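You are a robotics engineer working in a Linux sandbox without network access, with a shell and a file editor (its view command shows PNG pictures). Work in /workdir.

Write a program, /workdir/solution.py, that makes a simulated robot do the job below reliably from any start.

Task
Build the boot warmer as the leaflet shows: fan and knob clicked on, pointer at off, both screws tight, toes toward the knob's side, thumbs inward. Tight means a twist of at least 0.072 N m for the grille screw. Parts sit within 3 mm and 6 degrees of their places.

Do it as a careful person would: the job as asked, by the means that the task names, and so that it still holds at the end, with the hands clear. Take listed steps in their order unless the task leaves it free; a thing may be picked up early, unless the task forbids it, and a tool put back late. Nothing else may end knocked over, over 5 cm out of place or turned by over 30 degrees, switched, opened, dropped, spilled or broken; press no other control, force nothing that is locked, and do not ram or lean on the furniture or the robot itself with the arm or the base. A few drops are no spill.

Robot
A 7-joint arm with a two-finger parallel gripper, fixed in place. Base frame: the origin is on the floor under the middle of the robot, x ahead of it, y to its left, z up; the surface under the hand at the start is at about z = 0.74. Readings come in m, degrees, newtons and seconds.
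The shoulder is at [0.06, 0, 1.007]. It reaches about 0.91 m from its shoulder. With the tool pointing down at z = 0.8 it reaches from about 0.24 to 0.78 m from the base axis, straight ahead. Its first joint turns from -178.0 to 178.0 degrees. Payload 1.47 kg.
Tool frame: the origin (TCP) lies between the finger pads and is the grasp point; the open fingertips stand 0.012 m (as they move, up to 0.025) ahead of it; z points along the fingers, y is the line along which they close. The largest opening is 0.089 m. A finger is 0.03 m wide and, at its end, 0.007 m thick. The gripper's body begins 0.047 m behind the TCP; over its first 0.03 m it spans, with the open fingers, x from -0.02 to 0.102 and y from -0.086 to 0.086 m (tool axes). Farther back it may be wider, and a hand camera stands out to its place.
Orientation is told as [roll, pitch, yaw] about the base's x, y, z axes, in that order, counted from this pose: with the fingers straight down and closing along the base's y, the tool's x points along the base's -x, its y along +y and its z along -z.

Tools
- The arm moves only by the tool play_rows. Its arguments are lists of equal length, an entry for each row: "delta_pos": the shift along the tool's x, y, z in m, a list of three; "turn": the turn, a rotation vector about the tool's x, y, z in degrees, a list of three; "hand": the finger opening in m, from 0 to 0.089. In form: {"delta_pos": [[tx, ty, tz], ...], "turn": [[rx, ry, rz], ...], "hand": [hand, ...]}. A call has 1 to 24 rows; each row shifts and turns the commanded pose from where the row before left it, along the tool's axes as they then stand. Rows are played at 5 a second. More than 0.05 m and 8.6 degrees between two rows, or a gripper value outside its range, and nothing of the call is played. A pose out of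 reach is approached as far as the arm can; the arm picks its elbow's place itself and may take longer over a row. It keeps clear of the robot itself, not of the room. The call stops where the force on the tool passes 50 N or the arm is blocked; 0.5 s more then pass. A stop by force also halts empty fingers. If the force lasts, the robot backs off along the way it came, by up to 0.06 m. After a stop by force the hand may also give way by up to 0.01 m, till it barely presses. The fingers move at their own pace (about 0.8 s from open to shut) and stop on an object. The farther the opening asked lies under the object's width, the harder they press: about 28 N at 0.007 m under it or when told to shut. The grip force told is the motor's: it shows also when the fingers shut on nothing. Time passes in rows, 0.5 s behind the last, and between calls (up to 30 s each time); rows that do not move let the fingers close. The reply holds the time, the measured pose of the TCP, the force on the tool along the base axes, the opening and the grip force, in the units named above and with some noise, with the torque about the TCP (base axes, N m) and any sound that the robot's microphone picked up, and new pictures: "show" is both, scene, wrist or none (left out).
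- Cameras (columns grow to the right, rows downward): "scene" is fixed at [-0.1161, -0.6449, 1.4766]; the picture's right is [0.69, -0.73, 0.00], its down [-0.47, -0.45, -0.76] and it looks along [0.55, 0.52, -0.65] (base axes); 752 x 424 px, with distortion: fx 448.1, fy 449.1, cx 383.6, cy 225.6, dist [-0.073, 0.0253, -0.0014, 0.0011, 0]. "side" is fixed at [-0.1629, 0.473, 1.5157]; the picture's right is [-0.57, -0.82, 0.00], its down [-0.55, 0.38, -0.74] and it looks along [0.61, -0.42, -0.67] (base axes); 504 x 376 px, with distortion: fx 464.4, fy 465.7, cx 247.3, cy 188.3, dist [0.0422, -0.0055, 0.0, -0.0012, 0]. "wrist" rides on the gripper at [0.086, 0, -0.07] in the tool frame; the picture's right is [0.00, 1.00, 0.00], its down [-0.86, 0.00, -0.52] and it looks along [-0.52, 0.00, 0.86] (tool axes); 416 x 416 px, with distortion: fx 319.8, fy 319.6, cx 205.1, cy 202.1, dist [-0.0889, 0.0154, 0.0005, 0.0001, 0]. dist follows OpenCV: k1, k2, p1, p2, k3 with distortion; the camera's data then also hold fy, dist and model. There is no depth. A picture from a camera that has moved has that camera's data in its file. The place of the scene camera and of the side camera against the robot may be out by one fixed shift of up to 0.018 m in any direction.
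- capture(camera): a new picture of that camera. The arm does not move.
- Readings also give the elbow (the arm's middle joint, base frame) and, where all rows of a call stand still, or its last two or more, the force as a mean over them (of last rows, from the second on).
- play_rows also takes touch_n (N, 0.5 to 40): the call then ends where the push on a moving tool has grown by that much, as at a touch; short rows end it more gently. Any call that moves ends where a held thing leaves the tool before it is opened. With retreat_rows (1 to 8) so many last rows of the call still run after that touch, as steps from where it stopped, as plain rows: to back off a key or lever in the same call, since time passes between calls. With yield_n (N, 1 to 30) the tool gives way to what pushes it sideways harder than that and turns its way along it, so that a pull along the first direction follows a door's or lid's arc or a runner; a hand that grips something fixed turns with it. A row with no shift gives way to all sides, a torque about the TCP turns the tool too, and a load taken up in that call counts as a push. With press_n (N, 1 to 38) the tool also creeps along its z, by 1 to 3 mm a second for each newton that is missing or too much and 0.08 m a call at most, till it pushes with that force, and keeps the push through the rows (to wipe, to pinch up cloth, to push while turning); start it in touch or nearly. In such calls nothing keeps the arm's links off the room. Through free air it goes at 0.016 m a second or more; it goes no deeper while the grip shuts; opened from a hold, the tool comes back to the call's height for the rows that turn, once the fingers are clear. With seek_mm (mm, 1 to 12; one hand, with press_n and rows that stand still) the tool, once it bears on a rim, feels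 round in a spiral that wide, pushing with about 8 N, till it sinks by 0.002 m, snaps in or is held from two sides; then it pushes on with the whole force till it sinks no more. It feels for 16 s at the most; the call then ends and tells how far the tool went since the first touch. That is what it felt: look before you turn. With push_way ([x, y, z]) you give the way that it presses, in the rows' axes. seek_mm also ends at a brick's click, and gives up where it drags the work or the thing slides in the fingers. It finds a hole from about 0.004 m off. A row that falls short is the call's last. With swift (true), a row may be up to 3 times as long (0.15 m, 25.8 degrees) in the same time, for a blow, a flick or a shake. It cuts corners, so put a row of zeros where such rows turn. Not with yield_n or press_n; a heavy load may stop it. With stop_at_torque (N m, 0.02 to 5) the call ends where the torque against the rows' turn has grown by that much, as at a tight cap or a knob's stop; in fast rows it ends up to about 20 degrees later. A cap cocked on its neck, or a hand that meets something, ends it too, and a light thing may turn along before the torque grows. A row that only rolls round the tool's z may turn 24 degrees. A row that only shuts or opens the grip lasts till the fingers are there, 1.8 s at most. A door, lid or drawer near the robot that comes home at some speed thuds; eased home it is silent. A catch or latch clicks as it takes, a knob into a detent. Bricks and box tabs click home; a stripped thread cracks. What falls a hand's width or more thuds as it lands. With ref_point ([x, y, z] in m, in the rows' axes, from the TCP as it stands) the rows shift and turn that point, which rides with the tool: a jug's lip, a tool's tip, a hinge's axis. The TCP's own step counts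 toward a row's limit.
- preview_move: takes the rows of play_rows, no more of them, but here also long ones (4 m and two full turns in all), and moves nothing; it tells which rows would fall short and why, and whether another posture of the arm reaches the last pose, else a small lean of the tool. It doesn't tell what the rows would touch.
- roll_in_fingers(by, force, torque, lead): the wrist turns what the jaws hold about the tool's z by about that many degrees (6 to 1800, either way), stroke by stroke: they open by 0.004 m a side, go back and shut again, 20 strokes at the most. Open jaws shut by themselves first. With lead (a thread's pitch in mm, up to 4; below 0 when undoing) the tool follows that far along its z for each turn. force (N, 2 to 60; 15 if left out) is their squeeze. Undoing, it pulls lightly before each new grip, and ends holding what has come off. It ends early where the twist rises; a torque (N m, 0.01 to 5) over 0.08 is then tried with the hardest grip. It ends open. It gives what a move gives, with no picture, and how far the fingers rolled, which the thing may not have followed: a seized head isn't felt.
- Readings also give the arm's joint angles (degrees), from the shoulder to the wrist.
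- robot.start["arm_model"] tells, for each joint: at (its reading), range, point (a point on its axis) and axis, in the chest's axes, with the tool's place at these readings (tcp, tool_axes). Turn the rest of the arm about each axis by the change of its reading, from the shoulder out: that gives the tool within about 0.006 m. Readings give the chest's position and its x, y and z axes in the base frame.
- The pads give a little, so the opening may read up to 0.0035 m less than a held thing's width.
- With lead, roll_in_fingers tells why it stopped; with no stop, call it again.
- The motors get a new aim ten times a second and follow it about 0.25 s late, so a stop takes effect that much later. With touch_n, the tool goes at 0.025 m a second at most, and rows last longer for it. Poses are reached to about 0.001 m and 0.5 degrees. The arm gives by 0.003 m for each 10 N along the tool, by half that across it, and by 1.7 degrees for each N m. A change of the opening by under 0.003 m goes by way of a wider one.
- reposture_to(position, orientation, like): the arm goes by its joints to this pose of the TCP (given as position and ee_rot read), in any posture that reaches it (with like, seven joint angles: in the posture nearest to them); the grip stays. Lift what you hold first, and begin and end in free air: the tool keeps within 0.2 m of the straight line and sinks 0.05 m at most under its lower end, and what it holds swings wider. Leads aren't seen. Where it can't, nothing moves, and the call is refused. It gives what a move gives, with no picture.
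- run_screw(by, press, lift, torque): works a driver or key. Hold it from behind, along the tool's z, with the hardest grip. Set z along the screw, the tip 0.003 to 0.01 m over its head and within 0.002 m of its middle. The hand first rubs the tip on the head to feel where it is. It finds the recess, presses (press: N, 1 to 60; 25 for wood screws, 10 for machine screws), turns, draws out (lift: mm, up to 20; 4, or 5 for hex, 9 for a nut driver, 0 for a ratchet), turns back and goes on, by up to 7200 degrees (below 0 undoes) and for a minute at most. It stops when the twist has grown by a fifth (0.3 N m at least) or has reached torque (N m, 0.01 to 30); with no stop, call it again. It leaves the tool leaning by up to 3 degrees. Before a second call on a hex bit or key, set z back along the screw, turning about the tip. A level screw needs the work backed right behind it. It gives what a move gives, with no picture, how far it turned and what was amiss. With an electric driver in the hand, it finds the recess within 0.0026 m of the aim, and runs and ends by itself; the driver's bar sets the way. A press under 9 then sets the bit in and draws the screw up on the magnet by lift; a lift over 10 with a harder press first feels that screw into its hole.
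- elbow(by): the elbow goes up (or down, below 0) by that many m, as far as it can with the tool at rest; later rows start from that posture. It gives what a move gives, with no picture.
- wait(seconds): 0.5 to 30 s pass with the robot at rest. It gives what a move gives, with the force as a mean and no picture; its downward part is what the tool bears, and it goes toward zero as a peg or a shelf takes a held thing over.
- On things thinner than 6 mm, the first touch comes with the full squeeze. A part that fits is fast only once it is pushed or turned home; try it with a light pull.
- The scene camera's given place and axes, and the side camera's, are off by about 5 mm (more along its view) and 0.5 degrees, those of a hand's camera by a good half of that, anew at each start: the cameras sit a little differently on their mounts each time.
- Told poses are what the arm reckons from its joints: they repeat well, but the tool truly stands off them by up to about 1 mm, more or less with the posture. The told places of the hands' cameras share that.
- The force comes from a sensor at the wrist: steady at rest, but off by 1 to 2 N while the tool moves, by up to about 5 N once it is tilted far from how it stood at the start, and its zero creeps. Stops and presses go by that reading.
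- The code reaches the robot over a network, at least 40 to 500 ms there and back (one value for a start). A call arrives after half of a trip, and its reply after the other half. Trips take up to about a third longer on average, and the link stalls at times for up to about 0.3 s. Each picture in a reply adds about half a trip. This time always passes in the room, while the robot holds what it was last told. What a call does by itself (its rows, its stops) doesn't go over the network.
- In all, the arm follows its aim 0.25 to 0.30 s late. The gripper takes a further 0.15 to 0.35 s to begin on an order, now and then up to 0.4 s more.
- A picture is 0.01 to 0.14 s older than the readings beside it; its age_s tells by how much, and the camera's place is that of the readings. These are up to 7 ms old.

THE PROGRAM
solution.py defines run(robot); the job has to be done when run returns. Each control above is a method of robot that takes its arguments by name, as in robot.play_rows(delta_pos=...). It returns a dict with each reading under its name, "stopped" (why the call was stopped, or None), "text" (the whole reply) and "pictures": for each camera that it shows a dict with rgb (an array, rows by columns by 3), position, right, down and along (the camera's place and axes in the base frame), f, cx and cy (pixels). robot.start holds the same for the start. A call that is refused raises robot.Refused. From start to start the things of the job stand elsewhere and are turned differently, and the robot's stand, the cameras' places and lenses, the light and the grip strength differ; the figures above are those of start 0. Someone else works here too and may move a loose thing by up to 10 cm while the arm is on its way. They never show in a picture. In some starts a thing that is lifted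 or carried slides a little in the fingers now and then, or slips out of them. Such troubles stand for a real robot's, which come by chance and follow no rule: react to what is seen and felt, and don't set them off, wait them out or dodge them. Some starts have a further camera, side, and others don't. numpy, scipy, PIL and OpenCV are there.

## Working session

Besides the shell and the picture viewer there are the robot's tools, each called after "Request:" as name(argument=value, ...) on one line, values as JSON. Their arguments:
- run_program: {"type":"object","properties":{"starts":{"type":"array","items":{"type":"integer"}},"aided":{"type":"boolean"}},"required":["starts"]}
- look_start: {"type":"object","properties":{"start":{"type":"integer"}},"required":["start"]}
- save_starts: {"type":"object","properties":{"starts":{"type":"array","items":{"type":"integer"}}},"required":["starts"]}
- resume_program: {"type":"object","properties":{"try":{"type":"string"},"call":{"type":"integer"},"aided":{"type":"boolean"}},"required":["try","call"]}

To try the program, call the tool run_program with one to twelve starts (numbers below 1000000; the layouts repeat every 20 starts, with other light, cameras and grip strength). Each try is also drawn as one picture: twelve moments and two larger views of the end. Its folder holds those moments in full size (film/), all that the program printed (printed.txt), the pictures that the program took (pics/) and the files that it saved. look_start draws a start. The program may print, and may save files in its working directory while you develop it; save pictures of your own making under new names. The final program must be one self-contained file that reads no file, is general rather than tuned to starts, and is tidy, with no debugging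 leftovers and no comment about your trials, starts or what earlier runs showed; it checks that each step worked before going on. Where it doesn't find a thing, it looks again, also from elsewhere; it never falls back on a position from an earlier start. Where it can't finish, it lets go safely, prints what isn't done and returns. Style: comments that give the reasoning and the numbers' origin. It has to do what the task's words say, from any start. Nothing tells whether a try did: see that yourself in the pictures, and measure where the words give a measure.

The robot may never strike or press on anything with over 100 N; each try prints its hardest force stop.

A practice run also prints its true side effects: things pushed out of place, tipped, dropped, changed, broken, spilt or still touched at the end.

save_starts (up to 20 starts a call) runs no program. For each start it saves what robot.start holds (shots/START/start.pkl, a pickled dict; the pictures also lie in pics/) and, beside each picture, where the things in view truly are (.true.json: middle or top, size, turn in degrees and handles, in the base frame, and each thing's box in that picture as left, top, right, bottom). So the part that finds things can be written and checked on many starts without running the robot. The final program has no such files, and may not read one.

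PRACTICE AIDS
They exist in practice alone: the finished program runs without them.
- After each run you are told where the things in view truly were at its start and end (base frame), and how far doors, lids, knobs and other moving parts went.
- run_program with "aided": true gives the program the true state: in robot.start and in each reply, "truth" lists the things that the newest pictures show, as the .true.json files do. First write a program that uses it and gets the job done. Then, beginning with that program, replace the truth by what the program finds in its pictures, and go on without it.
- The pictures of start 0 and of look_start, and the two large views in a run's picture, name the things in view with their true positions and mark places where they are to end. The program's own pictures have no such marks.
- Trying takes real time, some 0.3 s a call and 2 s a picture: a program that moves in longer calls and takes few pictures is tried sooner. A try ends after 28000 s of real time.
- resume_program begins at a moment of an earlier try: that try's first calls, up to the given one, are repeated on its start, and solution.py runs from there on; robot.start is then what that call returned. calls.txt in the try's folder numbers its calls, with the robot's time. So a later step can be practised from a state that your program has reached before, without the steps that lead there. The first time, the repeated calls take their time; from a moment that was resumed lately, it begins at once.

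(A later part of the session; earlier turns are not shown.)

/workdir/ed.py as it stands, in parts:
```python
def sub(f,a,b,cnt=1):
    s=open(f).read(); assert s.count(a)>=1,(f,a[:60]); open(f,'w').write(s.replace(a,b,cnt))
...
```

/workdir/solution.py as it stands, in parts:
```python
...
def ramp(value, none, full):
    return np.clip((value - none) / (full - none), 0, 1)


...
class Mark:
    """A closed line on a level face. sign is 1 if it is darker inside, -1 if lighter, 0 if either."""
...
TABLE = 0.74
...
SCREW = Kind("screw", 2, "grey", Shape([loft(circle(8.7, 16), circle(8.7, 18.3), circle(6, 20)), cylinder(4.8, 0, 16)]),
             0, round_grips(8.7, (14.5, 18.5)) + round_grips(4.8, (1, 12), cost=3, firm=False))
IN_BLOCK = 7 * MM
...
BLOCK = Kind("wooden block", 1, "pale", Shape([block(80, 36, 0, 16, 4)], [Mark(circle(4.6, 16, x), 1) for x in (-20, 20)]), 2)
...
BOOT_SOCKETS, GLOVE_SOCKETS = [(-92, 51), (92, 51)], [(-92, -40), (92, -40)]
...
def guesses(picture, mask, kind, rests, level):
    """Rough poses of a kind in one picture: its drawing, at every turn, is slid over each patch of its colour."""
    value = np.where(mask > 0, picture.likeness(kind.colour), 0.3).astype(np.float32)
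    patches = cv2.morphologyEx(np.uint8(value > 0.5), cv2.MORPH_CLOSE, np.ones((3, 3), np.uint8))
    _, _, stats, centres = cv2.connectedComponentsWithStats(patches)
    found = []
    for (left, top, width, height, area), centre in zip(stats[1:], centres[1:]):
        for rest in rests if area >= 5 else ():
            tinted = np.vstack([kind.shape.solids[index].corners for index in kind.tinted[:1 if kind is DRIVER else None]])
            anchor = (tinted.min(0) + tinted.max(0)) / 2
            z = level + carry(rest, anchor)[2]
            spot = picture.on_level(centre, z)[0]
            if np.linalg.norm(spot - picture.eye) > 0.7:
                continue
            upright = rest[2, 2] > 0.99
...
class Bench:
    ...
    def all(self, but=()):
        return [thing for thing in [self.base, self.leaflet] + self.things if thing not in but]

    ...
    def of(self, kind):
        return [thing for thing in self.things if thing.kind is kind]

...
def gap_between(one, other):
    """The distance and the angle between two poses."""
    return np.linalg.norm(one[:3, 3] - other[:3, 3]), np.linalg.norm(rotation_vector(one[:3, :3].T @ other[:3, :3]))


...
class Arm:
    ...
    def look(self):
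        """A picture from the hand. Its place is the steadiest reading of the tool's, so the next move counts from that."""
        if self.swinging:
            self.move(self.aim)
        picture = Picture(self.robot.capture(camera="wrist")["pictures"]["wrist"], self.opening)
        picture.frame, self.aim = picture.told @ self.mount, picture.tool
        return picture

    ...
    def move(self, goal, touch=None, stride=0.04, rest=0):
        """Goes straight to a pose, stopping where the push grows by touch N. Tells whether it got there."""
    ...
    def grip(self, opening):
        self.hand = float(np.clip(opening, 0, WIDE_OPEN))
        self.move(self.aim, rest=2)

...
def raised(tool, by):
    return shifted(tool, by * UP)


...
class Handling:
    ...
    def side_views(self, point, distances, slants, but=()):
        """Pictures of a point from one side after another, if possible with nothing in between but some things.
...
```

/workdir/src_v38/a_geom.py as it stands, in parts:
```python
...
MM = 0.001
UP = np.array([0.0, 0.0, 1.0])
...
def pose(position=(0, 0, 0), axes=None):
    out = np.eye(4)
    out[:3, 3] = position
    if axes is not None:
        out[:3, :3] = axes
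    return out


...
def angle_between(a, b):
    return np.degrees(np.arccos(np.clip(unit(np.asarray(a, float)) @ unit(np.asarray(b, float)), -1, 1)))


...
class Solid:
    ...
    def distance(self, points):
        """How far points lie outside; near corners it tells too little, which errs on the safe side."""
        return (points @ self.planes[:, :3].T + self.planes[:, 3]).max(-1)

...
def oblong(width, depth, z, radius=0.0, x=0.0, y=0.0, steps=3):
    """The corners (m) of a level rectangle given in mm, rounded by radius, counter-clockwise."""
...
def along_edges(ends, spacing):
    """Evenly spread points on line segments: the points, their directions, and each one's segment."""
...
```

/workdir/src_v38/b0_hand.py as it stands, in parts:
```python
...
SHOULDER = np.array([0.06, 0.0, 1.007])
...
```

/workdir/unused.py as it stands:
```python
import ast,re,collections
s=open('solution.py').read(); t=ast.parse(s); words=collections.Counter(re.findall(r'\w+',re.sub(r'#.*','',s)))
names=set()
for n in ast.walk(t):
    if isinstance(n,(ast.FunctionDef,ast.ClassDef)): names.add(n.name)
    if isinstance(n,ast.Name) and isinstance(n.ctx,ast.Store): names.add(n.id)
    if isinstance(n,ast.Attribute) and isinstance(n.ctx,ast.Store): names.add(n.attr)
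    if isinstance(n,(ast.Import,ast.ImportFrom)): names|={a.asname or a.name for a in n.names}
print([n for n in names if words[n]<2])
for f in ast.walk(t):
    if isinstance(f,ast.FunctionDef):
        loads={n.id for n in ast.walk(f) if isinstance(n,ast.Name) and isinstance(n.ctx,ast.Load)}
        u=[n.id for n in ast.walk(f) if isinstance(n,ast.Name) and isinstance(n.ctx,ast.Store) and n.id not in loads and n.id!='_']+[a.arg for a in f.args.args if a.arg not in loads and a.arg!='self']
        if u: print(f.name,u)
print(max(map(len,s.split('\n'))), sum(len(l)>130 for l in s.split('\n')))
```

```bash
cd /workdir && cat src/j_job.py
```

```text
# ---------------------------------------------------------------- the job

# Where a part meets the rim instead of going in, it is tried beside that. The mates' chamfers catch it
# within 1.4 mm. Offsets are along the pads and across them in mm, and about the upright in degrees.
RETRIES = [(0, 0, 0), (1.8, 0, 0), (-1.8, 0, 0), (0, 1.8, 0), (0, -1.8, 0), (0, 0, 4), (0, 0, -4), (3.6, 0, 0), (-3.6, 0, 0),
           (1.8, 1.8, 0), (-1.8, -1.8, 0), (1.8, -1.8, 0), (-1.8, 1.8, 0)]
HANDLE, GRIP_BEHIND = 33 * MM, 50 * MM  # the driver's width where it is held, and how far behind its neck that is
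# As felt with the tip: a screw's head stands 12.7 mm over the base and goes down by 5.3 mm, and its recess is 2.9 mm deep.
HEAD, THREAD, RECESS = 12.7 * MM, 5.3 * MM, 2.9 * MM
TWIST = 0.14  # N m: twice the 0.072 asked for, as the wrist's reading is good to about 0.02
STROKE, WOUND_BACK = 270, 150  # degrees; three quarters of a turn bring the bit back in line with the cross
# The recess draws the tip in from about 1.2 mm. It is felt for at these places, in mm along the pads and across them.
SEARCH = [(0, 0), (-1.5, 0), (1.5, 0), (0, -1.5), (0, 1.5), (-1.7, -1.7), (1.7, 1.7), (-1.7, 1.7), (1.7, -1.7), (-2.7, 0), (2.7, 0)]


def driver_hold(lean, grip):
    """The driver's pose in the tool frame, when the middle of its handle is so far ahead of the TCP."""
    return pose(grip * UP, rotation([0, lean, 0])) @ pose(GRIP_BEHIND * UP)


def levered(tip, yaw, tilt, slope, pivot):
    """The tool pose for a driver whose tip is at a point and which points toward yaw and down by slope,
    when its handle turns between the pads about pivot (in the tool frame)."""
    axes, slope = tool_axes(yaw, tilt), np.radians(slope)
    along = spin(yaw)[:3, 0] * np.cos(slope) - UP * np.sin(slope)
    return pose(tip - (SHAFT + GRIP_BEHIND) * along - axes @ pivot, axes)


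class Job(Handling):

    def __init__(self, robot):
        super().__init__(robot)
        self.seats = leaflet_steps()
        self.base_is_known = True
        self.loose_screws = [seat for seat in self.seats if seat.kind is SCREW]
        self.fruitless = 0  # setbacks with the driver since it was taken or last turned a screw

    def attempt(self, step, *arguments, times=10):
        """Does a step, and again after each setback."""
        self.planner.tried, self.visited = [], []
        for attempt in range(times):
            try:
                if attempt:
                    self.recover()
                return step(*arguments)
            except self.setbacks as setback:
                print(f"setback: {setback}")
        raise Setback("too many setbacks")

    def build(self):
        self.survey()
        for seat in self.seats:
            if seat.kind is KNOB:
                self.attempt(self.tighten_screws, times=30)
                self.attempt(self.tidy)
            self.attempt(self.fit_part, seat)
            print(f"fitted: {seat.kind.name}")
        self.rise_to_survey()

    def loose(self, kind):
        """The loose things of a kind; if none is known, they are looked for."""
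        if all(thing.fitted for thing in self.bench.of(kind)):
            self.look_everywhere([kind])
        found = [thing for thing in self.bench.of(kind) if not thing.fitted]
        if not found:
            raise Setback(f"no {kind.name} was found")
        return found

    def check_base(self, picture, reaches):
        """Finds the base afresh, since it stands loose and the arm's errors change with its posture."""
        others = self.bench.shapes(but=[self.bench.base])
        if self.held:
            others.append((self.held.kind.shape, picture.tool @ self.hold))
        frame, share = fit(BASE.shape, self.bench.base.frame, [picture], LEVEL, reaches, others)
        if share > 0.22:
            self.bench.move_base(frame)
        return share > 0.22

    def look_at_base(self):
        """A picture from above the base, which has to be there."""
        picture = self.arm.look()
        self.base_is_known = self.check_base(picture, (10, 6, 4, 3, 2))
        if not self.base_is_known:
            raise Setback("the base was not where it had been")
        return picture

    def find_base_again(self):
        self.rise_to_survey()
        pictures = self.views(overview(azimuth(self.bench.base.frame[:3, 3])))
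        frame, share = find_base(pictures)
        if share < 0.22:
            raise Setback("the base was not found")
        self.bench.move_base(frame)
        self.base_is_known = True

    # -- parts

    def plan(self, seat, things, ignore=()):
        best = NO_WAY
        for thing in things:
            best = self.planner.to_seat(thing, seat, ignore, best)
        return best

    def fit_part(self, seat):
        if not seat.thing:
            self.bring(seat)
        self.check_seated(seat)

    def prepare(self, seat):
        """Clears the base, stands a part up and makes room for it, as far as is needed. Gives the way to the seat."""
        for _ in range(6):
            strays = sorted(self.bench.strays(), key=lambda thing: thing.kind is seat.kind)
            things = strays or self.loose(seat.kind)
            standing = [thing for thing in things if not thing.fallen]
            if strays and (len(strays) > 1 or strays[0].kind is not seat.kind):
                self.shift(strays[0])
            elif (way := self.plan(seat, standing)).grasp:
                return way
            elif not standing:
                self.stand_up(things[len(self.planner.tried) // 4 % len(things)])
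            elif not self.clear_way(lambda ignore: self.plan(seat, standing, ignore).grasp,
                                    [thing.frame for thing in standing] + [self.bench.base.frame @ seat.frame]):
                thing = standing[len(self.planner.tried) % len(standing)]
                self.shift(thing, lambda stand_in: self.planner.to_seat(stand_in, seat, [thing]).cost)
        raise Setback(f"no way was found to fit the {seat.kind.name}")

    def bring(self, seat):
        way = self.prepare(seat)
        goal = inverse(self.bench.base.frame) @ way.goal
        self.take(way)
        self.insert(seat, goal, way.short)
        seat.thing = self.let_go(3 * MM)
        seat.thing.frame, seat.thing.fitted = self.bench.base.frame @ goal, True
        self.go(raised(self.arm.aim, 0.045), stride=0.015)
        self.rise()

    def find_mouth(self, seat, picture):
        """How far the mate's opening lies from its due place: the grille and the tubes have about 1.5 mm of play."""
        if seat.mouth:
            due, held = self.bench.base.frame @ seat.frame, [(self.held.kind.shape, picture.tool @ self.hold)]
            found, share = fit(seat.mouth, due, [picture], LEVEL[:2], (4, 3, 2), held)
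            if share > 0.6 and apart(found, due) < 2.5 * MM:
                return found[:3, 3] - due[:3, 3]
        return np.zeros(3)

    def insert(self, seat, goal, short):
        """Takes the held part to its seat; goal is its pose there, in the base's frame."""
        def tool(above, offset=(0, 0, 0)):
            frame = self.bench.base.frame @ goal
            across = unit((frame @ inverse(self.hold))[:3, 1] * [1, 1, 0])
            by = MM * (offset[0] * np.cross(across, UP) + offset[1] * across) + above * UP
            return shifted(frame, by) @ spin(offset[2]) @ inverse(self.hold)

        self.travel(tool(seat.depth + 0.012))
        picture = self.look_at_base()
        self.check_hold(picture)
        mouth = self.find_mouth(seat, picture)
        self.go(tool(seat.depth + 0.014))
        for offset in np.array(RETRIES) * (0.6 if seat.kind is SCREW else 1):
            picture = self.arm.look()
            self.check_hold(picture)
            self.check_base(picture, (4, 3, 2))
            rim = shifted(tool(seat.depth, offset), mouth)
            if self.enter(seat, rim) and self.press_home(seat, tool(0, offset), short):
                return
            self.go(raised(self.arm.aim, rim[2, 3] + 0.011 - self.arm.aim[2, 3]), stride=0.01)
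        raise Setback(f"the {seat.kind.name} did not go in")

    def enter(self, seat, rim):
        """Lowers the part a little way past its mate's rim. Tells whether it got past.

        The joints stick by up to 1 mm, so the way down is in steps that each make up for the last one's error.
        At 5 mm a second, the arm's lag adds only 4 N to a touch, which does not yet tilt the part in the fingers.
        """
        for above in (8, 5, 2.5):
            self.go(raised(rim, above * MM))
            self.arm.aim = self.arm.tool
        entered = any(self.arm.move(raised(rim, -2.5 * MM), touch=force, stride=MM) for force in seat.forces[:2])
        self.check_grip()
        return entered

    def press_home(self, seat, home, short):
        """Pushes the part down by touch, with more force where it rubs or has to click. Tells whether it went in."""
        if seat.mouth:  # the part takes its loose mate along to where both belong
            self.arm.move(raised(home, self.arm.aim[2, 3] - home[2, 3]), touch=3, stride=MM)
        self.arm.heard = ""
        for force in seat.forces:
            self.arm.move(raised(home, short or -(2 + force / 3) * MM), touch=force, stride=(1 if seat.kind is SCREW else 3.5) * MM)
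            self.check_grip()
            left = self.arm.tool[2, 3] - home[2, 3] - short
            if "snap" in self.arm.heard if seat.clicks else left < 1.5 * MM:
                break
            if force > 3 and left > seat.depth - short - 4 * MM:
                return False
        self.arm.settle()
        if seat.clicks:  # where the sound was missed, a light pull does not lift the part
            return "snap" in self.arm.heard or left < 2.5 * MM and not self.arm.move(raised(self.arm.aim, 5 * MM), touch=4, stride=MM)
        if seat.kind is SCREW and left < 4 * MM:  # a screw that has tipped over comes as low, but does not resist sideways
            there = self.arm.aim
            caught = not self.arm.move(shifted(there, 4 * MM * self.bench.base.frame[:3, 0]), touch=1.5, stride=0.6 * MM)
            self.go(there)
            return caught
        return left < 4 * MM  # the part may hang lower in the fingers than was seen

    def sitting(self, thing):
        """How high over its place a fitted thing shows, or None if it does not show there at all.

        The first picture is from where the hand is. Where that leaves a doubt, more are taken from other sides.
        """
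        heights, curves = np.arange(-2, 100 if thing.kind is COLLAR else 32) * MM, []
        for picture in itertools.chain([self.arm.look()], self.side_views(thing.middle, (0.2, 0.26, 0.34), (-10, 0, 15), [thing])):
            self.check_base(picture, (6, 4, 3, 2))
            if picture.shows(carry(thing.frame, thing.kind.shape.skin)).mean() > 0.6:
                others = [(other.kind.body, other.frame) for other in self.bench.all(but=[thing])]
                curves.append([borne_out(thing.kind.shape, raised(thing.frame, height), [picture], others) for height in heights])
                shares = np.mean(curves, 0)
                if shares.max() > 0.45 and heights[shares.argmax()] < 2.5 * MM:
                    break
        if not curves or shares.max() < 0.3:
            return None
        return heights[shares.argmax()] if shares.max() > 1.2 * shares[heights < 2.5 * MM].max() else 0.0

    def check_seated(self, seat):
        """A part that is seen off its seat counts as loose again. One that is seen nowhere is where it was felt to go."""
        thing, height = seat.thing, self.sitting(seat.thing)
        if height is None:
            self.bench.things.remove(thing)
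            self.look_around(thing.middle, [thing.kind])
            if thing.kind in self.bench.missing():
                self.bench.things.append(thing)
                print(f"the {thing.kind.name} was felt to go in, but could not be seen there")
                return
        if height != 0:
            seat.thing, thing.fitted, thing.frame = None, False, raised(thing.frame, height or 0)
            raise Setback(f"the {thing.kind.name} did not stay in its place")

    # -- screws

    def driver_grasp(self, driver, ignore=()):
        """From above, across the handle, with the tool's x toward the tip and the fingertips 6 mm over the bench.

        The handle is round, so the hand may lean away from what stands close by. None if there is no room.
        """
        space, middle = Space(self.bench.all(but=[driver, *ignore])), carry(driver.frame, -GRIP_BEHIND * UP)
        for roll in (0, 6, -6, 12, -12):
            axes = tool_axes(heading(driver.frame[:3, 2])) @ rotation([roll, 0, 0])
            tool = pose(middle - axes[:, 2] * (tip_depth(HANDLE) - (10 - abs(roll) / 4) * MM), axes)
            grasp = Grasp(HANDLE, inverse(tool) @ driver.frame, 0)
            if self.planner.pick_room(grasp, driver.frame, space) > 1.5 * MM:
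                return grasp
        return None

    def in_socket(self, outward, height, share):
        """The tool's pose with the driver's tip at a boot socket, so far outward and so high (mm), and a share of the
        way from square to the fingers to along them.

        At first the tool leans 47 degrees toward the tip, so that the handle stays clear of the base.
        """
        base = self.bench.base.frame
        tip = carry(base, np.array([-outward, BOOT_SOCKETS[0][1], height]) * MM)
        return levered(tip, heading(-base[:3, 0]), -47 * (1 - share), 50 + 40 * share, 14.5 * MM * UP)

    def lay_down(self, home, pivot):
        """The tool's poses while the driver's tip rests on the bench and the handle is lowered."""
        tip, yaw = [*carry(home, SHAFT * UP)[:2], TABLE + MM], heading(home[:3, 2])
        return [levered(tip, yaw, 45 * (1 - share), 45 - 38 * share, pivot) for share in np.linspace(0, 1, 11)]

    def driver_home(self, home, ignore=()):
        """The place nearest the driver's own where the hand has room to lay it down and open, or None."""
        space, aside = Space(self.bench.all(but=ignore)), unit(np.cross(UP, home[:3, 2]))
        for across, along in sorted(itertools.product((0, 12, -12, 24, -24), (0, 20, -20)), key=np.linalg.norm):
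            place = shifted(home, MM * (across * aside + along * np.cross(aside, UP)))
            poses, body = self.lay_down(place, 20 * MM * UP), carry(place, DRIVER.shape.skin)
            if (self.bench.top.distance(body).max() < -0.01 or across == along == 0) and space.room(body + 5 * MM * UP) > 3 * MM \
                    and all(space.hand_room(tool, HANDLE + 0.01) > 2 * MM for tool in poses):
                return place
        return None

    def driver_has_room(self, driver, ignore=()):
        space = Space(self.bench.all(but=[driver, *ignore]))
        return self.driver_grasp(driver, ignore) and self.driver_home(self.homes[DRIVER], [driver, *ignore]) is not None \
            and all(space.hand_room(self.in_socket(110, -18, share), HANDLE) > 3 * MM for share in np.linspace(0, 1, 11))

    def follow_driver(self):
        """Finds how the driver leans, to some 5 degrees, and how it has slid, by its yellow neck; its steel is too faint."""
        picture = self.arm.look()
        mask = np.ones_like(picture.clear)

        def match(state):
            return colour_match(DRIVER, picture.tool @ driver_hold(*state), [picture], [mask])

        rough = max(itertools.product(range(-20, 105, 4), (4 * MM, 12 * MM, 20 * MM)), key=match)
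        best = max(itertools.product(rough[0] + np.arange(-4, 4.1), rough[1] + np.arange(-6, 6.1, 2) * MM), key=match)
        if match(best) < 0.3:
            raise Setback("the screwdriver was not seen in the hand")
        self.hold = driver_hold(*best)
        return best

    def take_driver(self):
        driver = self.loose(DRIVER)[0]
        if DRIVER not in self.handled:
            self.homes[DRIVER] = driver.frame
        if not self.driver_has_room(driver):
            self.clear_way(lambda ignore: self.driver_has_room(driver, ignore), [driver.frame, self.bench.base.frame])
        grasp = self.driver_grasp(driver)
        if not grasp:
            self.drag(driver)
            raise Setback("the hand had no room at the screwdriver")
        self.take(Transfer(0, driver, grasp))
        self.arm.grip(0)
        self.held_opening, self.fruitless = self.arm.opening, 0

    def set_driver_straight(self):
        """Levers the driver round between the pads till it points along the fingers, and gauges its length on the base.

        Its tip goes into a boot socket, whose walls are 71.6 and 112.4 mm from the base's middle, and the hand swings
        over it. The shaft, 5.5 mm thick, ends against the outer wall; the last steps make up for what the arm gives.
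        """
        def tip_at(outward, height):
            tool, point = self.in_socket(outward, height, 1 - slant), np.array([-outward, BOOT_SOCKETS[0][1], height]) * MM
            return shifted(tool, carry(self.bench.base.frame, point) - carry(tool @ self.hold, SHAFT * UP))

        slant = np.clip(np.degrees(np.arctan2(self.hold[0, 2], self.hold[2, 2])) / 87, 0, 1)
        self.travel(tip_at(92 - 26 * slant, 46))
        self.look_at_base()
        self.go(tip_at(92 - 26 * slant, 46))
        if not self.arm.move(tip_at(92 + 14 * slant, -16), touch=4):
            self.go(tip_at(92 - 26 * slant, 46))
            self.follow_driver()
            raise Setback("the screwdriver's tip missed the socket")
        if slant < 0.1:
            self.go(self.in_socket(66, -18, 1))
        for share in np.linspace(1 - slant, 1, 2 + int(9 * slant))[1:]:
            self.go(self.in_socket(109.7, -18, share))
        for _ in range(3):
            self.arm.aim = self.arm.tool
            self.go(self.in_socket(109.7, -18, 1))
        self.go(self.in_socket(98, -18, 1))
        self.go(raised(self.arm.aim, 0.05))
        if abs(self.follow_driver()[0]) > 20:
            raise Setback("the screwdriver did not come straight")
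        self.go(shifted(self.arm.aim, -0.045 * self.bench.base.frame[:3, 1]))  # between the two sockets
        if self.arm.move(raised(self.arm.aim, -0.06), touch=2, stride=MM):
            raise Setback("the screwdriver's tip did not meet the base")
        self.hold = pose((self.arm.tool[2, 3] - self.bench.base.frame[2, 3] - SHAFT) * UP)
        self.go(raised(self.arm.aim, 0.03))
        self.check_length()

    def check_length(self, lost=0.0):
        """A driver that has slid up so far that the pads are on the handle's taper sits askew, and has to be taken anew."""
        if self.hold[2, 3] - lost < GRIP_BEHIND + 10 * MM:
            self.put_driver_back()
            raise Setback("the screwdriver had slid too far in the fingers")

    def tip_over(self, spot, height, offset=(0, 0), turn=WOUND_BACK):
        """The tool's pose with the upright driver's tip so high over a spot of the base, and an offset in mm from there."""
        point = carry(self.bench.base.frame, [*spot, height])
        return pose(point + (self.hold[2, 3] + SHAFT) * UP, tool_axes(azimuth(point) + turn)) @ pose(np.array([*offset, 0]) * MM)

    def tip(self):
        return carry(inverse(self.bench.base.frame) @ self.arm.tool @ self.hold, SHAFT * UP)

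    def feel(self, spot, top, offset):
        """Lowers the tip on a screw's head that stands about as high as top. Gives the height at which it touches.

        The steps make up for the joints' sticking. The touch is light, since 1.4 N sideways would turn the driver.
        """
        if self.tip()[2] < top + 1.5 * MM:
            self.go(raised(self.arm.aim, top + 3.5 * MM - self.tip()[2]))
        for above in (3, 1.5):
            self.go(self.tip_over(spot, top + above * MM, offset))
            self.arm.aim = self.arm.tool
        self.arm.move(self.tip_over(spot, top - 0.011, offset), touch=1.2, stride=0.5 * MM)
        self.check_grip()
        return self.tip()[2]

    def feel_head(self, spot, top):
        """The height of a screw's head, felt on either side of its recess."""
        return max(self.feel(spot, top, (0, side)) for side in (3.2, -3.2))

    def set_in(self, spot, top):
        """Sets the tip into the recess, where it touches lower than on the head. Gives the head's height as it is felt now.

        That changes where the driver slides in the fingers. A driver that leans is drawn straight by the recess.
        """
        for offset in SEARCH:
            depth = top - self.feel(spot, top, offset)
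            if not -MM < depth < RECESS + MM:
                top = self.feel_head(spot, top)
                self.check_length(HEAD - THREAD - top)
                depth = top - self.feel(spot, top, offset)
            if 0.8 * MM < depth < RECESS + MM:
                if any(offset):
                    self.arm.move(raised(self.arm.aim, -4 * MM), touch=3, stride=0.8 * MM)
                    self.go(self.tip_over(spot, self.tip()[2] - MM))
                return top
        raise Setback("the screw's recess was not found")

    def turn_screw(self, left):
        """A stroke, with so much of the thread left. Tells whether the screw is then tight.

        A stop takes 0.3 s and the twist grows by 0.01 N m a degree, so the last turns are slow. After the stop, the arm's
        spring presses with 7 N and the twist is read at rest, step by step. A bit that climbs out shows in the push.
        """
        idle, twists = self.arm.reply["torque"][2], [0]
        if self.arm.roll(STROKE, 18 if left > 1.5 * MM else 6, press_n=4, stop_at_torque=0.07):
            return False
        self.arm.move(raised(self.arm.aim, -3 * MM))
        push = self.arm.reply["force"][2]
        while min(twists[-2:]) < TWIST and len(twists) < 13 and self.arm.reply["force"][2] < push + 3:
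            self.arm.roll(3, 3)
            twists.append(self.arm.reply["torque"][2] - idle)
        return min(twists[-2:]) >= TWIST

    def drive(self, seat):
        """Runs a screw down in some nine strokes of the wrist. Each has to take the tip down by about 0.6 mm."""
        spot, stalls = seat.frame[:2, 3], 0
        self.travel(self.tip_over(spot, 0.04, turn=0))
        self.go(self.tip_over(spot, 0.04, turn=0))
        self.look_at_base()
        self.arm.roll(-WOUND_BACK, 24)
        top = self.feel_head(spot, HEAD + MM)
        if top > HEAD + 2 * MM:
            raise Setback("the screwdriver did not meet the screw's head where it should")
        for _ in range(15):
            top = self.set_in(spot, top)
            tight = self.turn_screw(top - (HEAD - THREAD))
            end, sunk = self.tip()[:2], top - RECESS - self.tip()[2]
            self.go(raised(self.arm.aim, 0.02 if tight else 9 * MM))
            if tight:
                return
            stalls, top = stalls + 1, top - max(sunk, 0)
            if 0.2 * MM < sunk < 1.4 * MM:  # the joints give way to the recess, which shows where it truly is
                spot, stalls, self.fruitless = (spot + end) / 2, 0, 0
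            self.check_length(HEAD - THREAD - top)
            if stalls > 1:
                break
            self.arm.roll(wrap(heading(self.arm.aim[:3, 0]) - heading(self.tip_over(spot, 0, turn=0)[:3, 0])) - WOUND_BACK, 24)
        raise Setback("a screw did not go down as it was turned")

    def put_driver_back(self):
        self.rise()
        home = self.driver_home(self.homes[DRIVER])
        if home is None:
            raise Setback("the screwdriver's place is taken")
        first, *arc = self.lay_down(home, self.follow_driver()[1] * UP)
        self.travel(raised(first, 0.02))
        self.go(raised(first, 0.02))
        self.arm.move(raised(first, -6 * MM), touch=1.5, stride=3 * MM)
        for tool in arc:
            self.go(tool)
        self.arm.move(raised(self.arm.aim, -0.012), touch=3, stride=3 * MM)
        self.let_go(5 * MM).frame = home
        self.rise()

    def recover(self):
        """The driver is kept in the hand after a setback, unless setbacks repeat or the base has to be looked for."""
        if self.held and self.held.kind is DRIVER and self.grips():
            self.rise()
            self.fruitless += 1
            if self.fruitless > 2 or not self.base_is_known:
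                self.put_driver_back()
        else:
            super().recover()
        if not self.base_is_known:
            self.find_base_again()

    def tighten_screws(self):
        if self.loose_screws and not self.held:
            self.take_driver()
        while self.loose_screws:
            self.set_driver_straight()
            self.drive(self.loose_screws[0])
            screw = self.loose_screws.pop(0).thing
            screw.frame = raised(screw.frame, -THREAD)
            print("tightened: screw")
        if self.held:
            self.put_driver_back()

    def tidy(self):
        """Checks that the driver lies where it lay, well within the 50 mm and 30 degrees allowed, or puts it there."""
        driver, home = self.loose(DRIVER)[0], self.homes[DRIVER]
        grasp = self.driver_grasp(driver)
        if grasp:
            self.arm.grip(grasp.opening)
            self.travel(backed(grasp.tool(driver.frame), LOOK))
            self.review(driver)
        if np.linalg.norm(driver.middle - carry(home, DRIVER.shape.middle)) > 0.04 or angle_between(driver.frame[:3, 2], home[:3, 2]) > 20:
            self.take_driver()
            self.set_down(home)
            raise Setback("the screwdriver had come to lie off its place")

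    def give_up(self):
        """Leaves what is held on the bench, and tells what is not done."""
        for _ in range(3 if self.planner else 0):
            try:
                self.recover()
                if self.held:
                    self.put_driver_back()
                self.rise_to_survey()
                break
            except self.setbacks as setback:
                print(f"setback: {setback}")
        steps = [f"fit a {seat.kind.name}" for seat in self.seats if not seat.thing] + ["tighten a screw"] * len(self.loose_screws)
        print("not done: " + (", ".join(steps) or "the last checks"))


def run(robot):
    job = Job(robot)
    try:
        job.build()
    except job.setbacks as setback:
        print(f"stopped: {setback}")
        job.give_up()
```

```bash
cd /workdir && sed -n 93,99p src/a_geom.py; echo ..; sed -n 38,45p src/b0_hand.py; echo ..; sed -n 136,141p src/c_edges.py; echo ..; sed -n 124,130p src/d_parts.py; echo ..; sed -n 304,352p src/e_find.py; echo ..; sed -n 72,95p src/g_plan.py; echo ..; sed -n 174,179p src/g_plan.py; echo ..; sed -n 200,210p src/g_plan.py; echo ..; sed -n 252,262p src/g_plan.py; echo ..; sed -n 247,252p src/i_handling.py
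```

```text
    def wires(self):
        """Its corners, and points along its edges, which a lens shows bent."""
        return np.vstack([self.corners, along_edges(self.ends[np.linalg.norm(np.diff(self.ends, axis=1)[:, 0], axis=1) > 0.08], 0.02)[0]])

    def distance(self, points):
..

    def __init__(self, opening):
        inner = opening / 2 / MM
        ends = MM * np.array([[[14.7, inner + 8.3, 8.7], [14.7, inner + 8.3, -4.3]], [[14.7, inner + 3, 10.7], [14.7, inner + 7.6, 10.7]],
                              [[10.5, inner, 9.5], [-10.5, inner, 9.5]], [[-13.5, inner, 5.5], [-13.5, inner, -24.5]],
                              [[14.7, inner + 9.3, -9.3], [14.7, inner + 9.3, -16.3]]])
        self.ends = np.concatenate([ends, ends * [1, -1, 1]])

..
                    value = value * (ramp(light, -1.1, -0.7) if colour == "grey" else ramp(light, -0.2, -0.5))
                else:
                    start = 0.45 if colour == "blue" else 0.25  # grey lies a third of the way from wood to blue
                    value = ramp(along, start, start + 0.25) * ramp(aside / np.maximum(along, 0.3) / np.linalg.norm(aim), 0.45, 0.25)
            self.cache[colour] = value.astype(np.float32)
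        return self.cache[colour]
..
POCKET, SCREW_HOLES, KNOB_SHAFT = (0, 15), [(0, -29), (0, 59)], (0, -66)
BASE = Kind("base", 1, "dark", Shape(
    [block(270, 180, -55, 0, 14)],
    [Mark(oblong(40.8, 30.8, 0, 0, *at), 1) for at in BOOT_SOCKETS] + [Mark(oblong(25.8, 19.8, 0, 0, *at), 1) for at in GLOVE_SOCKETS]
    + [Mark(oblong(58.8, 58.8, 0, 0, *POCKET), 1)]), 1,
    body=Shape([block(106, 180, -55, 0, x=x) for x in (-82, 82)] + [block(58, 76, -55, 0, y=-52), block(58, 46, -55, 0, y=67),
                                                                    block(58, 58, -55, -33, y=15)]))
..

    def clashes(self, thing, but=(), depth=4 * MM):
        """Whether a thing would be out of the arm's reach, off the bench or in it, or inside another."""
        points = carry(thing.frame, np.vstack([thing.kind.shape.corners, thing.kind.shape.middle]))
        if np.linalg.norm(thing.middle - SHOULDER) > 0.96 or self.top.distance(thing.middle) > 0 or points[:, 2].min() < TABLE - depth:
            return True
        return any(other.kind.body.distance(carry(inverse(other.frame), points)).min() < -depth
                   or other.kind is thing.kind and np.linalg.norm(thing.middle - other.middle) < 8 * MM
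                   for other in self.all(but) if {other.kind, thing.kind} != {BLOCK, SCREW})

    def holes(self, kind):
        """Guesses for a screw in the wooden block, where too little of it shows to find it by its outline."""
        return [(1.0, holder.frame @ pose([x * MM, 0, IN_BLOCK])) for holder in self.of(BLOCK) for x in (-20, 20) if kind is SCREW]

    def search(self, pictures, kinds):
        """Adds what the pictures show of missing things as they are laid out."""
        for kind in kinds:
            masks = [self.unexplained(picture, self.of(BLOCK) * (kind is SCREW)) for picture in pictures]
            rough = [guess for picture, mask in zip(pictures, masks) for guess in guesses(picture, mask, kind, kind.stands, TABLE)]
            found = [self.judge(kind, frame, pictures, masks) for frame in distinct(kind, rough + self.holes(kind), 16)]
            for thing in sorted(found, key=lambda thing: -thing.score):
                if thing.score > 0.4 and len(self.of(kind)) < kind.count and not self.clashes(thing):
                    self.things.append(thing)

    def sightings(self, kind, pictures, near=None):
        """How a fallen thing may lie, on the bench, on the base or on other things, the likeliest first; and the masks used.

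        near is the thing as far as it is known; without it the whole of each picture is searched.
        """
        def is_unlike(other):
            # The driver's shaft and the fringe round blue look grey, and nearly everything has specks like a screw.
            if kind is SCREW or kind.colour == "grey" and other.kind in (DRIVER, COLLAR):
                return other.kind in (BASE, BLOCK)
            return other.kind.colour != kind.colour and other.kind is not LEAFLET

        but, rough = [near] * bool(near), self.holes(kind)
        decoys = [(FITTINGS, self.base.frame), (LEAFLET_FOOT, self.leaflet.frame)] * (kind is SCREW)
        masks = [self.unexplained(picture, but + list(filter(is_unlike, self.all())), decoys) for picture in pictures]
        for picture, mask in zip(pictures, masks):
            deck = picture.covered(carry(self.base.frame, BASE.shape.corners))
            picture.discount_grey(deck)
            if near:
                mask = mask & picture.covered(near.middle + (kind.shape.radius + 0.015) * CUBE)
            for level, part in [(TABLE, mask), (TABLE + DECK, mask & deck)]:
                for _, frame in sorted(guesses(picture, part, kind, kind.stands + kind.falls, level), key=lambda guess: -guess[0])[:100]:
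                    ray = picture.eye - carry(frame, kind.shape.middle)
                    for lifted in [shifted(frame, ray * height * MM / ray[2]) for height in (0, 8, 16)]:
                        if (level > TABLE) == self.over_base(carry(lifted, kind.shape.middle)):
                            rough.append((colour_match(kind, lifted, *showing(kind, lifted, pictures, masks)), lifted))
..
            across, short = face[:, 0] - ends[:, :1], ends[:, 2:] - face[:, 2]
            touched = (np.abs(across) < PAD_HALF_WIDTH - MM) & (short > 0) & (short < PAD_LENGTH - 4 * MM)
            full = min(1, 2 * PAD_HALF_WIDTH / grip.size[0]) * min(1, 0.036 / grip.size[1])
            cover = np.minimum(touched.mean(1) / full, 1)
            ends, clearance, touched, cover = (values[cover > (0.25 if firm else 0.15)] for values in (ends, clearance, touched, cover))
            patch = touched @ face / touched.sum(1, keepdims=True)
            margin = np.minimum(PAD_HALF_WIDTH - np.abs(patch[:, 0] - ends[:, 0]), ends[:, 2] - patch[:, 2])
            patch = centre + patch @ axes.T
            # Best is much of the pads on the faces, over the thing's axis, low down, and with the tool upright.
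            cost = (grip.cost + abs(tilt) / 12 + ramp(abs(tilt), 50, 63) + 4 * (1 - cover) + np.linalg.norm((patch - centre)[:, :2], axis=1) / 0.005
                    + np.abs(ends[:, 0]) / 0.02 + patch[:, 2] / 0.05 + 0.15 * np.maximum(ends[:, 2] - face[:, 2].max(), 0) / MM
                    + ramp(clearance, 5 * MM, 2 * MM) + 6 * ramp(margin, 3 * MM, 0.5 * MM) * (not firm))
            # The thing must miss the palm. Between the fingers it has less room behind the pads, where the links
            # lean inward to 13 mm from the middle.
            proud, inward = np.abs(skin[:, 1]) > grip.width / 2 + 1.2 * MM, np.abs(skin[:, 1]) > 12 * MM
            deepest = np.where(proud, -2 * MM, np.where(inward, PAD_LENGTH + 8 * MM, tip - PALM - 4 * MM))
            family, kept = [], np.full((1, 3), np.inf)
            for index in [index for index in np.argsort(cost) if firm or margin[index] > 1.5 * MM]:
                end = ends[index]
                between = np.abs(skin[:, 0] - end[0]) < np.where(proud, PAD_HALF_WIDTH + 2 * MM, 0.025)
                if np.abs(kept - end).sum(1).min() > (2 + len(family) / 4) * MM and not np.any(between & (end[2] - skin[:, 2] > deepest)):
                    kept = np.vstack([kept, end])
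                    family.append(Grasp(grip.width, inverse(pose(centre + axes @ (end - tip * UP), axes)), cost[index], feel))
                    if len(family) == 16:
..
                    if tilt_of(end) < (56 if firm else 66) and carry(end, HULL)[:, 2].min() + slack > TABLE - 0.015]
            ends = [entry for entry in ends if family[0].cost + entry[2] < 0.85 * best.cost]
            pick_cost = self.reach_cost([tool, backed(tool, LOOK), raised(tool, 0.05)], space) if ends else np.inf
            pick_cost += 1.5 * sum(length < 0.025 and angle < 20 for length, angle in (gap_between(tool, old) for old in self.tried))
            for goal, end, cost in ends if pick_cost < np.inf else ():
                if family[0].cost + cost + pick_cost >= 0.85 * best.cost or space.hand_room(raised(end, slack), 0) < -0.025:
..
        points = np.c_[cells, np.full(len(cells), TABLE + 5 * MM)]
        reach = np.linalg.norm(cells - SHOULDER[:2], axis=1)
        points, reach = points[(reach > 0.3) & (reach < 0.7)], reach[(reach > 0.3) & (reach < 0.7)]
        clear = np.min([other.kind.body.distance(carry(inverse(other.frame), points))
                        for other in self.bench.all(but=[thing]) + keep_free] + [-self.bench.top.distance(points)], 0)
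        merit, spots = np.minimum(clear, 0.09) - 0.15 * np.abs(reach - 0.48) - 0.02 * np.linalg.norm(points - thing.middle, axis=1), []
        for index in np.argsort(-merit):
            if clear[index] > thing.kind.shape.radius / 2 + 0.025 and all(np.linalg.norm(points[index] - spot) > 0.07 for spot in spots):
                spots.append(points[index])
                if len(spots) == 3:
                    break
..
        """Two poses of the shut fingers on a thing's top, between which they draw it to where it has more room; or None."""
        others, body = self.bench.all(but=[thing]), carry(thing.frame, thing.kind.shape.skin)
        space, top = Space(others), body[body[:, 2] > body[:, 2].max() - 1.5 * MM].mean(0) + tip_depth(0) * UP

        def room_after(step):
            rooms = [other.kind.body.distance(carry(inverse(other.frame), body + share * step + 3 * MM * UP)).min() + 0.02 * (1 - share)
                     for other in others for share in (0.3, 1)]
            return min(*rooms, -self.bench.top.distance(top + step) - 0.02) - 0.1 * abs(np.linalg.norm((top + step - SHOULDER)[:2]) - 0.48)

        for step in sorted((0.04 * spin(way)[:3, 0] for way in range(0, 360, 30)), key=room_after)[:-4:-1]:
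            for turn in (0, 180, 90, -90):
..

    def check_hold(self, picture):
        """Follows a thing that has slid between the pads, down by its weight or up where it was pushed, and tilted in doing so."""
        tool, (tracing, gripped) = picture.tool, self.first_sight
        if len(tracing.points) < 20:  # it was hidden when it was gripped
            return self.trace(picture)
```

```bash
cd /workdir && cp solution.py /tmp/before.py && cp -r src src_v43 && cat > e6.py <<'EOF'
from ed import *
GE='src/a_geom.py'; HB='src/b0_hand.py'
s=open(GE).read()
doc='''"""Builds the boot warmer in the leaflet's order.

Each part has a simple drawing in mm. It is found by its colour, and its pose by fitting the drawing's edges to pictures
of the wrist camera, with a last look just before the grip. A planner picks a grip that has room both where the part
stands and at its seat. The part goes in by touch, and is then checked by sight. The screwdriver is levered round in the
fingers till it points along them, and the wrist turns each screw till the twist that it reads is well over the one asked.
A step that goes wrong raises Setback; the robot then looks at how things stand and does that step again.
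"""
'''
if not s.startswith('"""'): open(GE,'w').write(doc+s)
sub(GE,'''        return np.vstack([self.corners, along_edges(self.ends[np.linalg.norm(np.diff(self.ends, axis=1)[:, 0], axis=1) > 0.08], 0.02)[0]])''',
'''        lengths = np.linalg.norm(np.diff(self.ends, axis=1)[:, 0], axis=1)
        return np.vstack([self.corners, along_edges(self.ends[lengths > 0.08], 0.02)[0]])''')
sub(HB,'''[14.7, inner + 8.3, -4.3]], [[14.7, inner + 3, 10.7], [14.7, inner + 7.6, 10.7]],
                              [[10.5, inner, 9.5], [-10.5, inner, 9.5]], [[-13.5''','''[14.7, inner + 8.3, -4.3]],
                              [[14.7, inner + 3, 10.7], [14.7, inner + 7.6, 10.7]],
                              [[10.5, inner, 9.5], [-10.5, inner, 9.5]],
                              [[-13.5''')
sub(C,'''                    value = ramp(along, start, start + 0.25) * ramp(aside / np.maximum(along, 0.3) / np.linalg.norm(aim), 0.45, 0.25)''',
'''                    off_hue = aside / np.maximum(along, 0.3) / np.linalg.norm(aim)
                    value = ramp(along, start, start + 0.25) * ramp(off_hue, 0.45, 0.25)''')
sub(P,'''for at in BOOT_SOCKETS] + [Mark(oblong(25.8''','''for at in BOOT_SOCKETS]
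    + [Mark(oblong(25.8''')
sub(F,"for (left, top, width, height, area), centre in zip(stats[1:], centres[1:]):","for (_, _, width, height, area), centre in zip(stats[1:], centres[1:]):")
sub(F,'''self.top.distance(thing.middle) > 0 or points[:, 2].min() < TABLE - depth:''','''self.top.distance(thing.middle) > 0 \\
                or points[:, 2].min() < TABLE - depth:''')
sub(F,'''        return [(1.0, holder.frame @ pose([x * MM, 0, IN_BLOCK])) for holder in self.of(BLOCK) for x in (-20, 20) if kind is SCREW]''',
'''        return [(1.0, holder.frame @ pose([x * MM, 0, IN_BLOCK]))
                for holder in self.of(BLOCK) for x in (-20, 20) if kind is SCREW]''')
sub(F,'''            rough = [guess for picture, mask in zip(pictures, masks) for guess in guesses(picture, mask, kind, kind.stands, TABLE)]''',
'''            rough = [guess for picture, mask in zip(pictures, masks)
                     for guess in guesses(picture, mask, kind, kind.stands, TABLE)]''')
sub(F,'''                for _, frame in sorted(guesses(picture, part, kind, kind.stands + kind.falls, level), key=lambda guess: -guess[0])[:100]:''',
'''                guessed = guesses(picture, part, kind, kind.stands + kind.falls, level)
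                for _, frame in sorted(guessed, key=lambda guess: -guess[0])[:100]:''')
sub(G,'''            ends, clearance, touched, cover = (values[cover > (0.25 if firm else 0.15)] for values in (ends, clearance, touched, cover))''',
'''            enough = cover > (0.25 if firm else 0.15)
            ends, clearance, touched, cover = (values[enough] for values in (ends, clearance, touched, cover))''')
sub(G,'''4 * (1 - cover) + np.linalg.norm((patch - centre)[:, :2], axis=1) / 0.005
                    + np.abs(ends[:, 0]) / 0.02 + patch[:, 2] / 0.05 + 0.15 * np.maximum''','''4 * (1 - cover)
                    + np.linalg.norm((patch - centre)[:, :2], axis=1) / 0.005 + np.abs(ends[:, 0]) / 0.02 + patch[:, 2] / 0.05
                    + 0.15 * np.maximum''')
sub(G,'''(2 + len(family) / 4) * MM and not np.any(between''','''(2 + len(family) / 4) * MM \\
                        and not np.any(between''')
sub(G,'''            pick_cost += 1.5 * sum(length < 0.025 and angle < 20 for length, angle in (gap_between(tool, old) for old in self.tried))''',
'''            gaps = [gap_between(tool, old) for old in self.tried]
            pick_cost += 1.5 * sum(length < 0.025 and angle < 20 for length, angle in gaps)''')
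sub(G,'''        merit, spots = np.minimum(clear, 0.09) - 0.15 * np.abs(reach - 0.48) - 0.02 * np.linalg.norm(points - thing.middle, axis=1), []''',
'''        merit = np.minimum(clear, 0.09) - 0.15 * np.abs(reach - 0.48) - 0.02 * np.linalg.norm(points - thing.middle, axis=1)
        spots = []''')
sub(G,'''radius / 2 + 0.025 and all(np.linalg.norm(points[index] - spot)''','''radius / 2 + 0.025 \\
                    and all(np.linalg.norm(points[index] - spot)''')
sub(G,'''3 * MM * UP)).min() + 0.02 * (1 - share)
                     for other in others''','''3 * MM * UP)).min()
                     + 0.02 * (1 - share) for other in others''')
sub(G,'''            return min(*rooms, -self.bench.top.distance(top + step) - 0.02) - 0.1 * abs(np.linalg.norm((top + step - SHOULDER)[:2]) - 0.48)''',
'''            reach = np.linalg.norm((top + step - SHOULDER)[:2])
            return min(*rooms, -self.bench.top.distance(top + step) - 0.02) - 0.1 * abs(reach - 0.48)''')
sub(H,"down by its weight or up where it was pushed, and tilted in doing so.","down by its weight or up by a push, and tilted in doing so.")
sub(J,"(-1.7, 1.7), (1.7, -1.7), (-2.7, 0), (2.7, 0)]","(-1.7, 1.7), (1.7, -1.7),\n          (-2.7, 0), (2.7, 0)]")
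sub(J,'''            self.arm.move(raised(home, short or -(2 + force / 3) * MM), touch=force, stride=(1 if seat.kind is SCREW else 3.5) * MM)''',
'''            self.arm.move(raised(home, short or -(2 + force / 3) * MM), touch=force,
                          stride=(1 if seat.kind is SCREW else 3.5) * MM)''')
sub(J,'''            return "snap" in self.arm.heard or left < 2.5 * MM and not self.arm.move(''','''            return "snap" in self.arm.heard \\
                or left < 2.5 * MM and not self.arm.move(''')
sub(J,'''        for picture in itertools.chain([self.arm.look()], self.side_views(thing.middle, (0.2, 0.26, 0.34), (-10, 0, 15), [thing])):''',
'''        for picture in itertools.chain([self.arm.look()],
                                       self.side_views(thing.middle, (0.2, 0.26, 0.34), (-10, 0, 15), [thing])):''')
sub(J,'''DRIVER.shape.middle)) > 0.04 or angle_between(''','''DRIVER.shape.middle)) > 0.04 \\
                or angle_between(''')
sub(J,'''        steps = [f"fit a {seat.kind.name}" for seat in self.seats if not seat.thing] + ["tighten a screw"] * len(self.loose_screws)''',
'''        steps = [f"fit a {seat.kind.name}" for seat in self.seats if not seat.thing]
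        steps += ["tighten a screw"] * len(self.loose_screws)''')
EOF
python3 e6.py && python3 build.py final && grep -n '.\{131,\}' src/*.py; diff /tmp/before.py solution.py | grep -c '^[<>]'; python3 unused.py; python3 -m pyflakes solution.py 2>&1 | head; sed -n '/^def guesses/,/^def /p' solution.py | grep -n 'left\|top'; python3 -c "import solution"; grep -n '"snap"' solution.py
```

```text
2545 lines
84
[]
edges ['eye', 'spacing']
edges ['eye']
edges ['eye', 'spacing']
130 0
python3.13: No module named pyflakes
44:        # The bench top is the hull of the wood that adjoins the base.
50:        self.top = Solid([[x, y, z] for x, y in cells[ConvexHull(cells).vertices] for z in (TABLE - 1, TABLE + 1)])
62:        """1 where a picture shows the bench top and no known thing."""
65:            over = self.top.distance(picture.on_level(grid, TABLE + 0.005)).reshape(grid.shape[:2]) < -0.005
109:        # A fallen screw is left as it was found from three sides; in one picture its reflections and its shadow mislead.
149:        if np.linalg.norm(thing.middle - SHOULDER) > 0.96 or self.top.distance(thing.middle) > 0 \
2217:            if "snap" in self.arm.heard if seat.clicks else left < 1.5 * MM:
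2223:            return "snap" in self.arm.heard \
```

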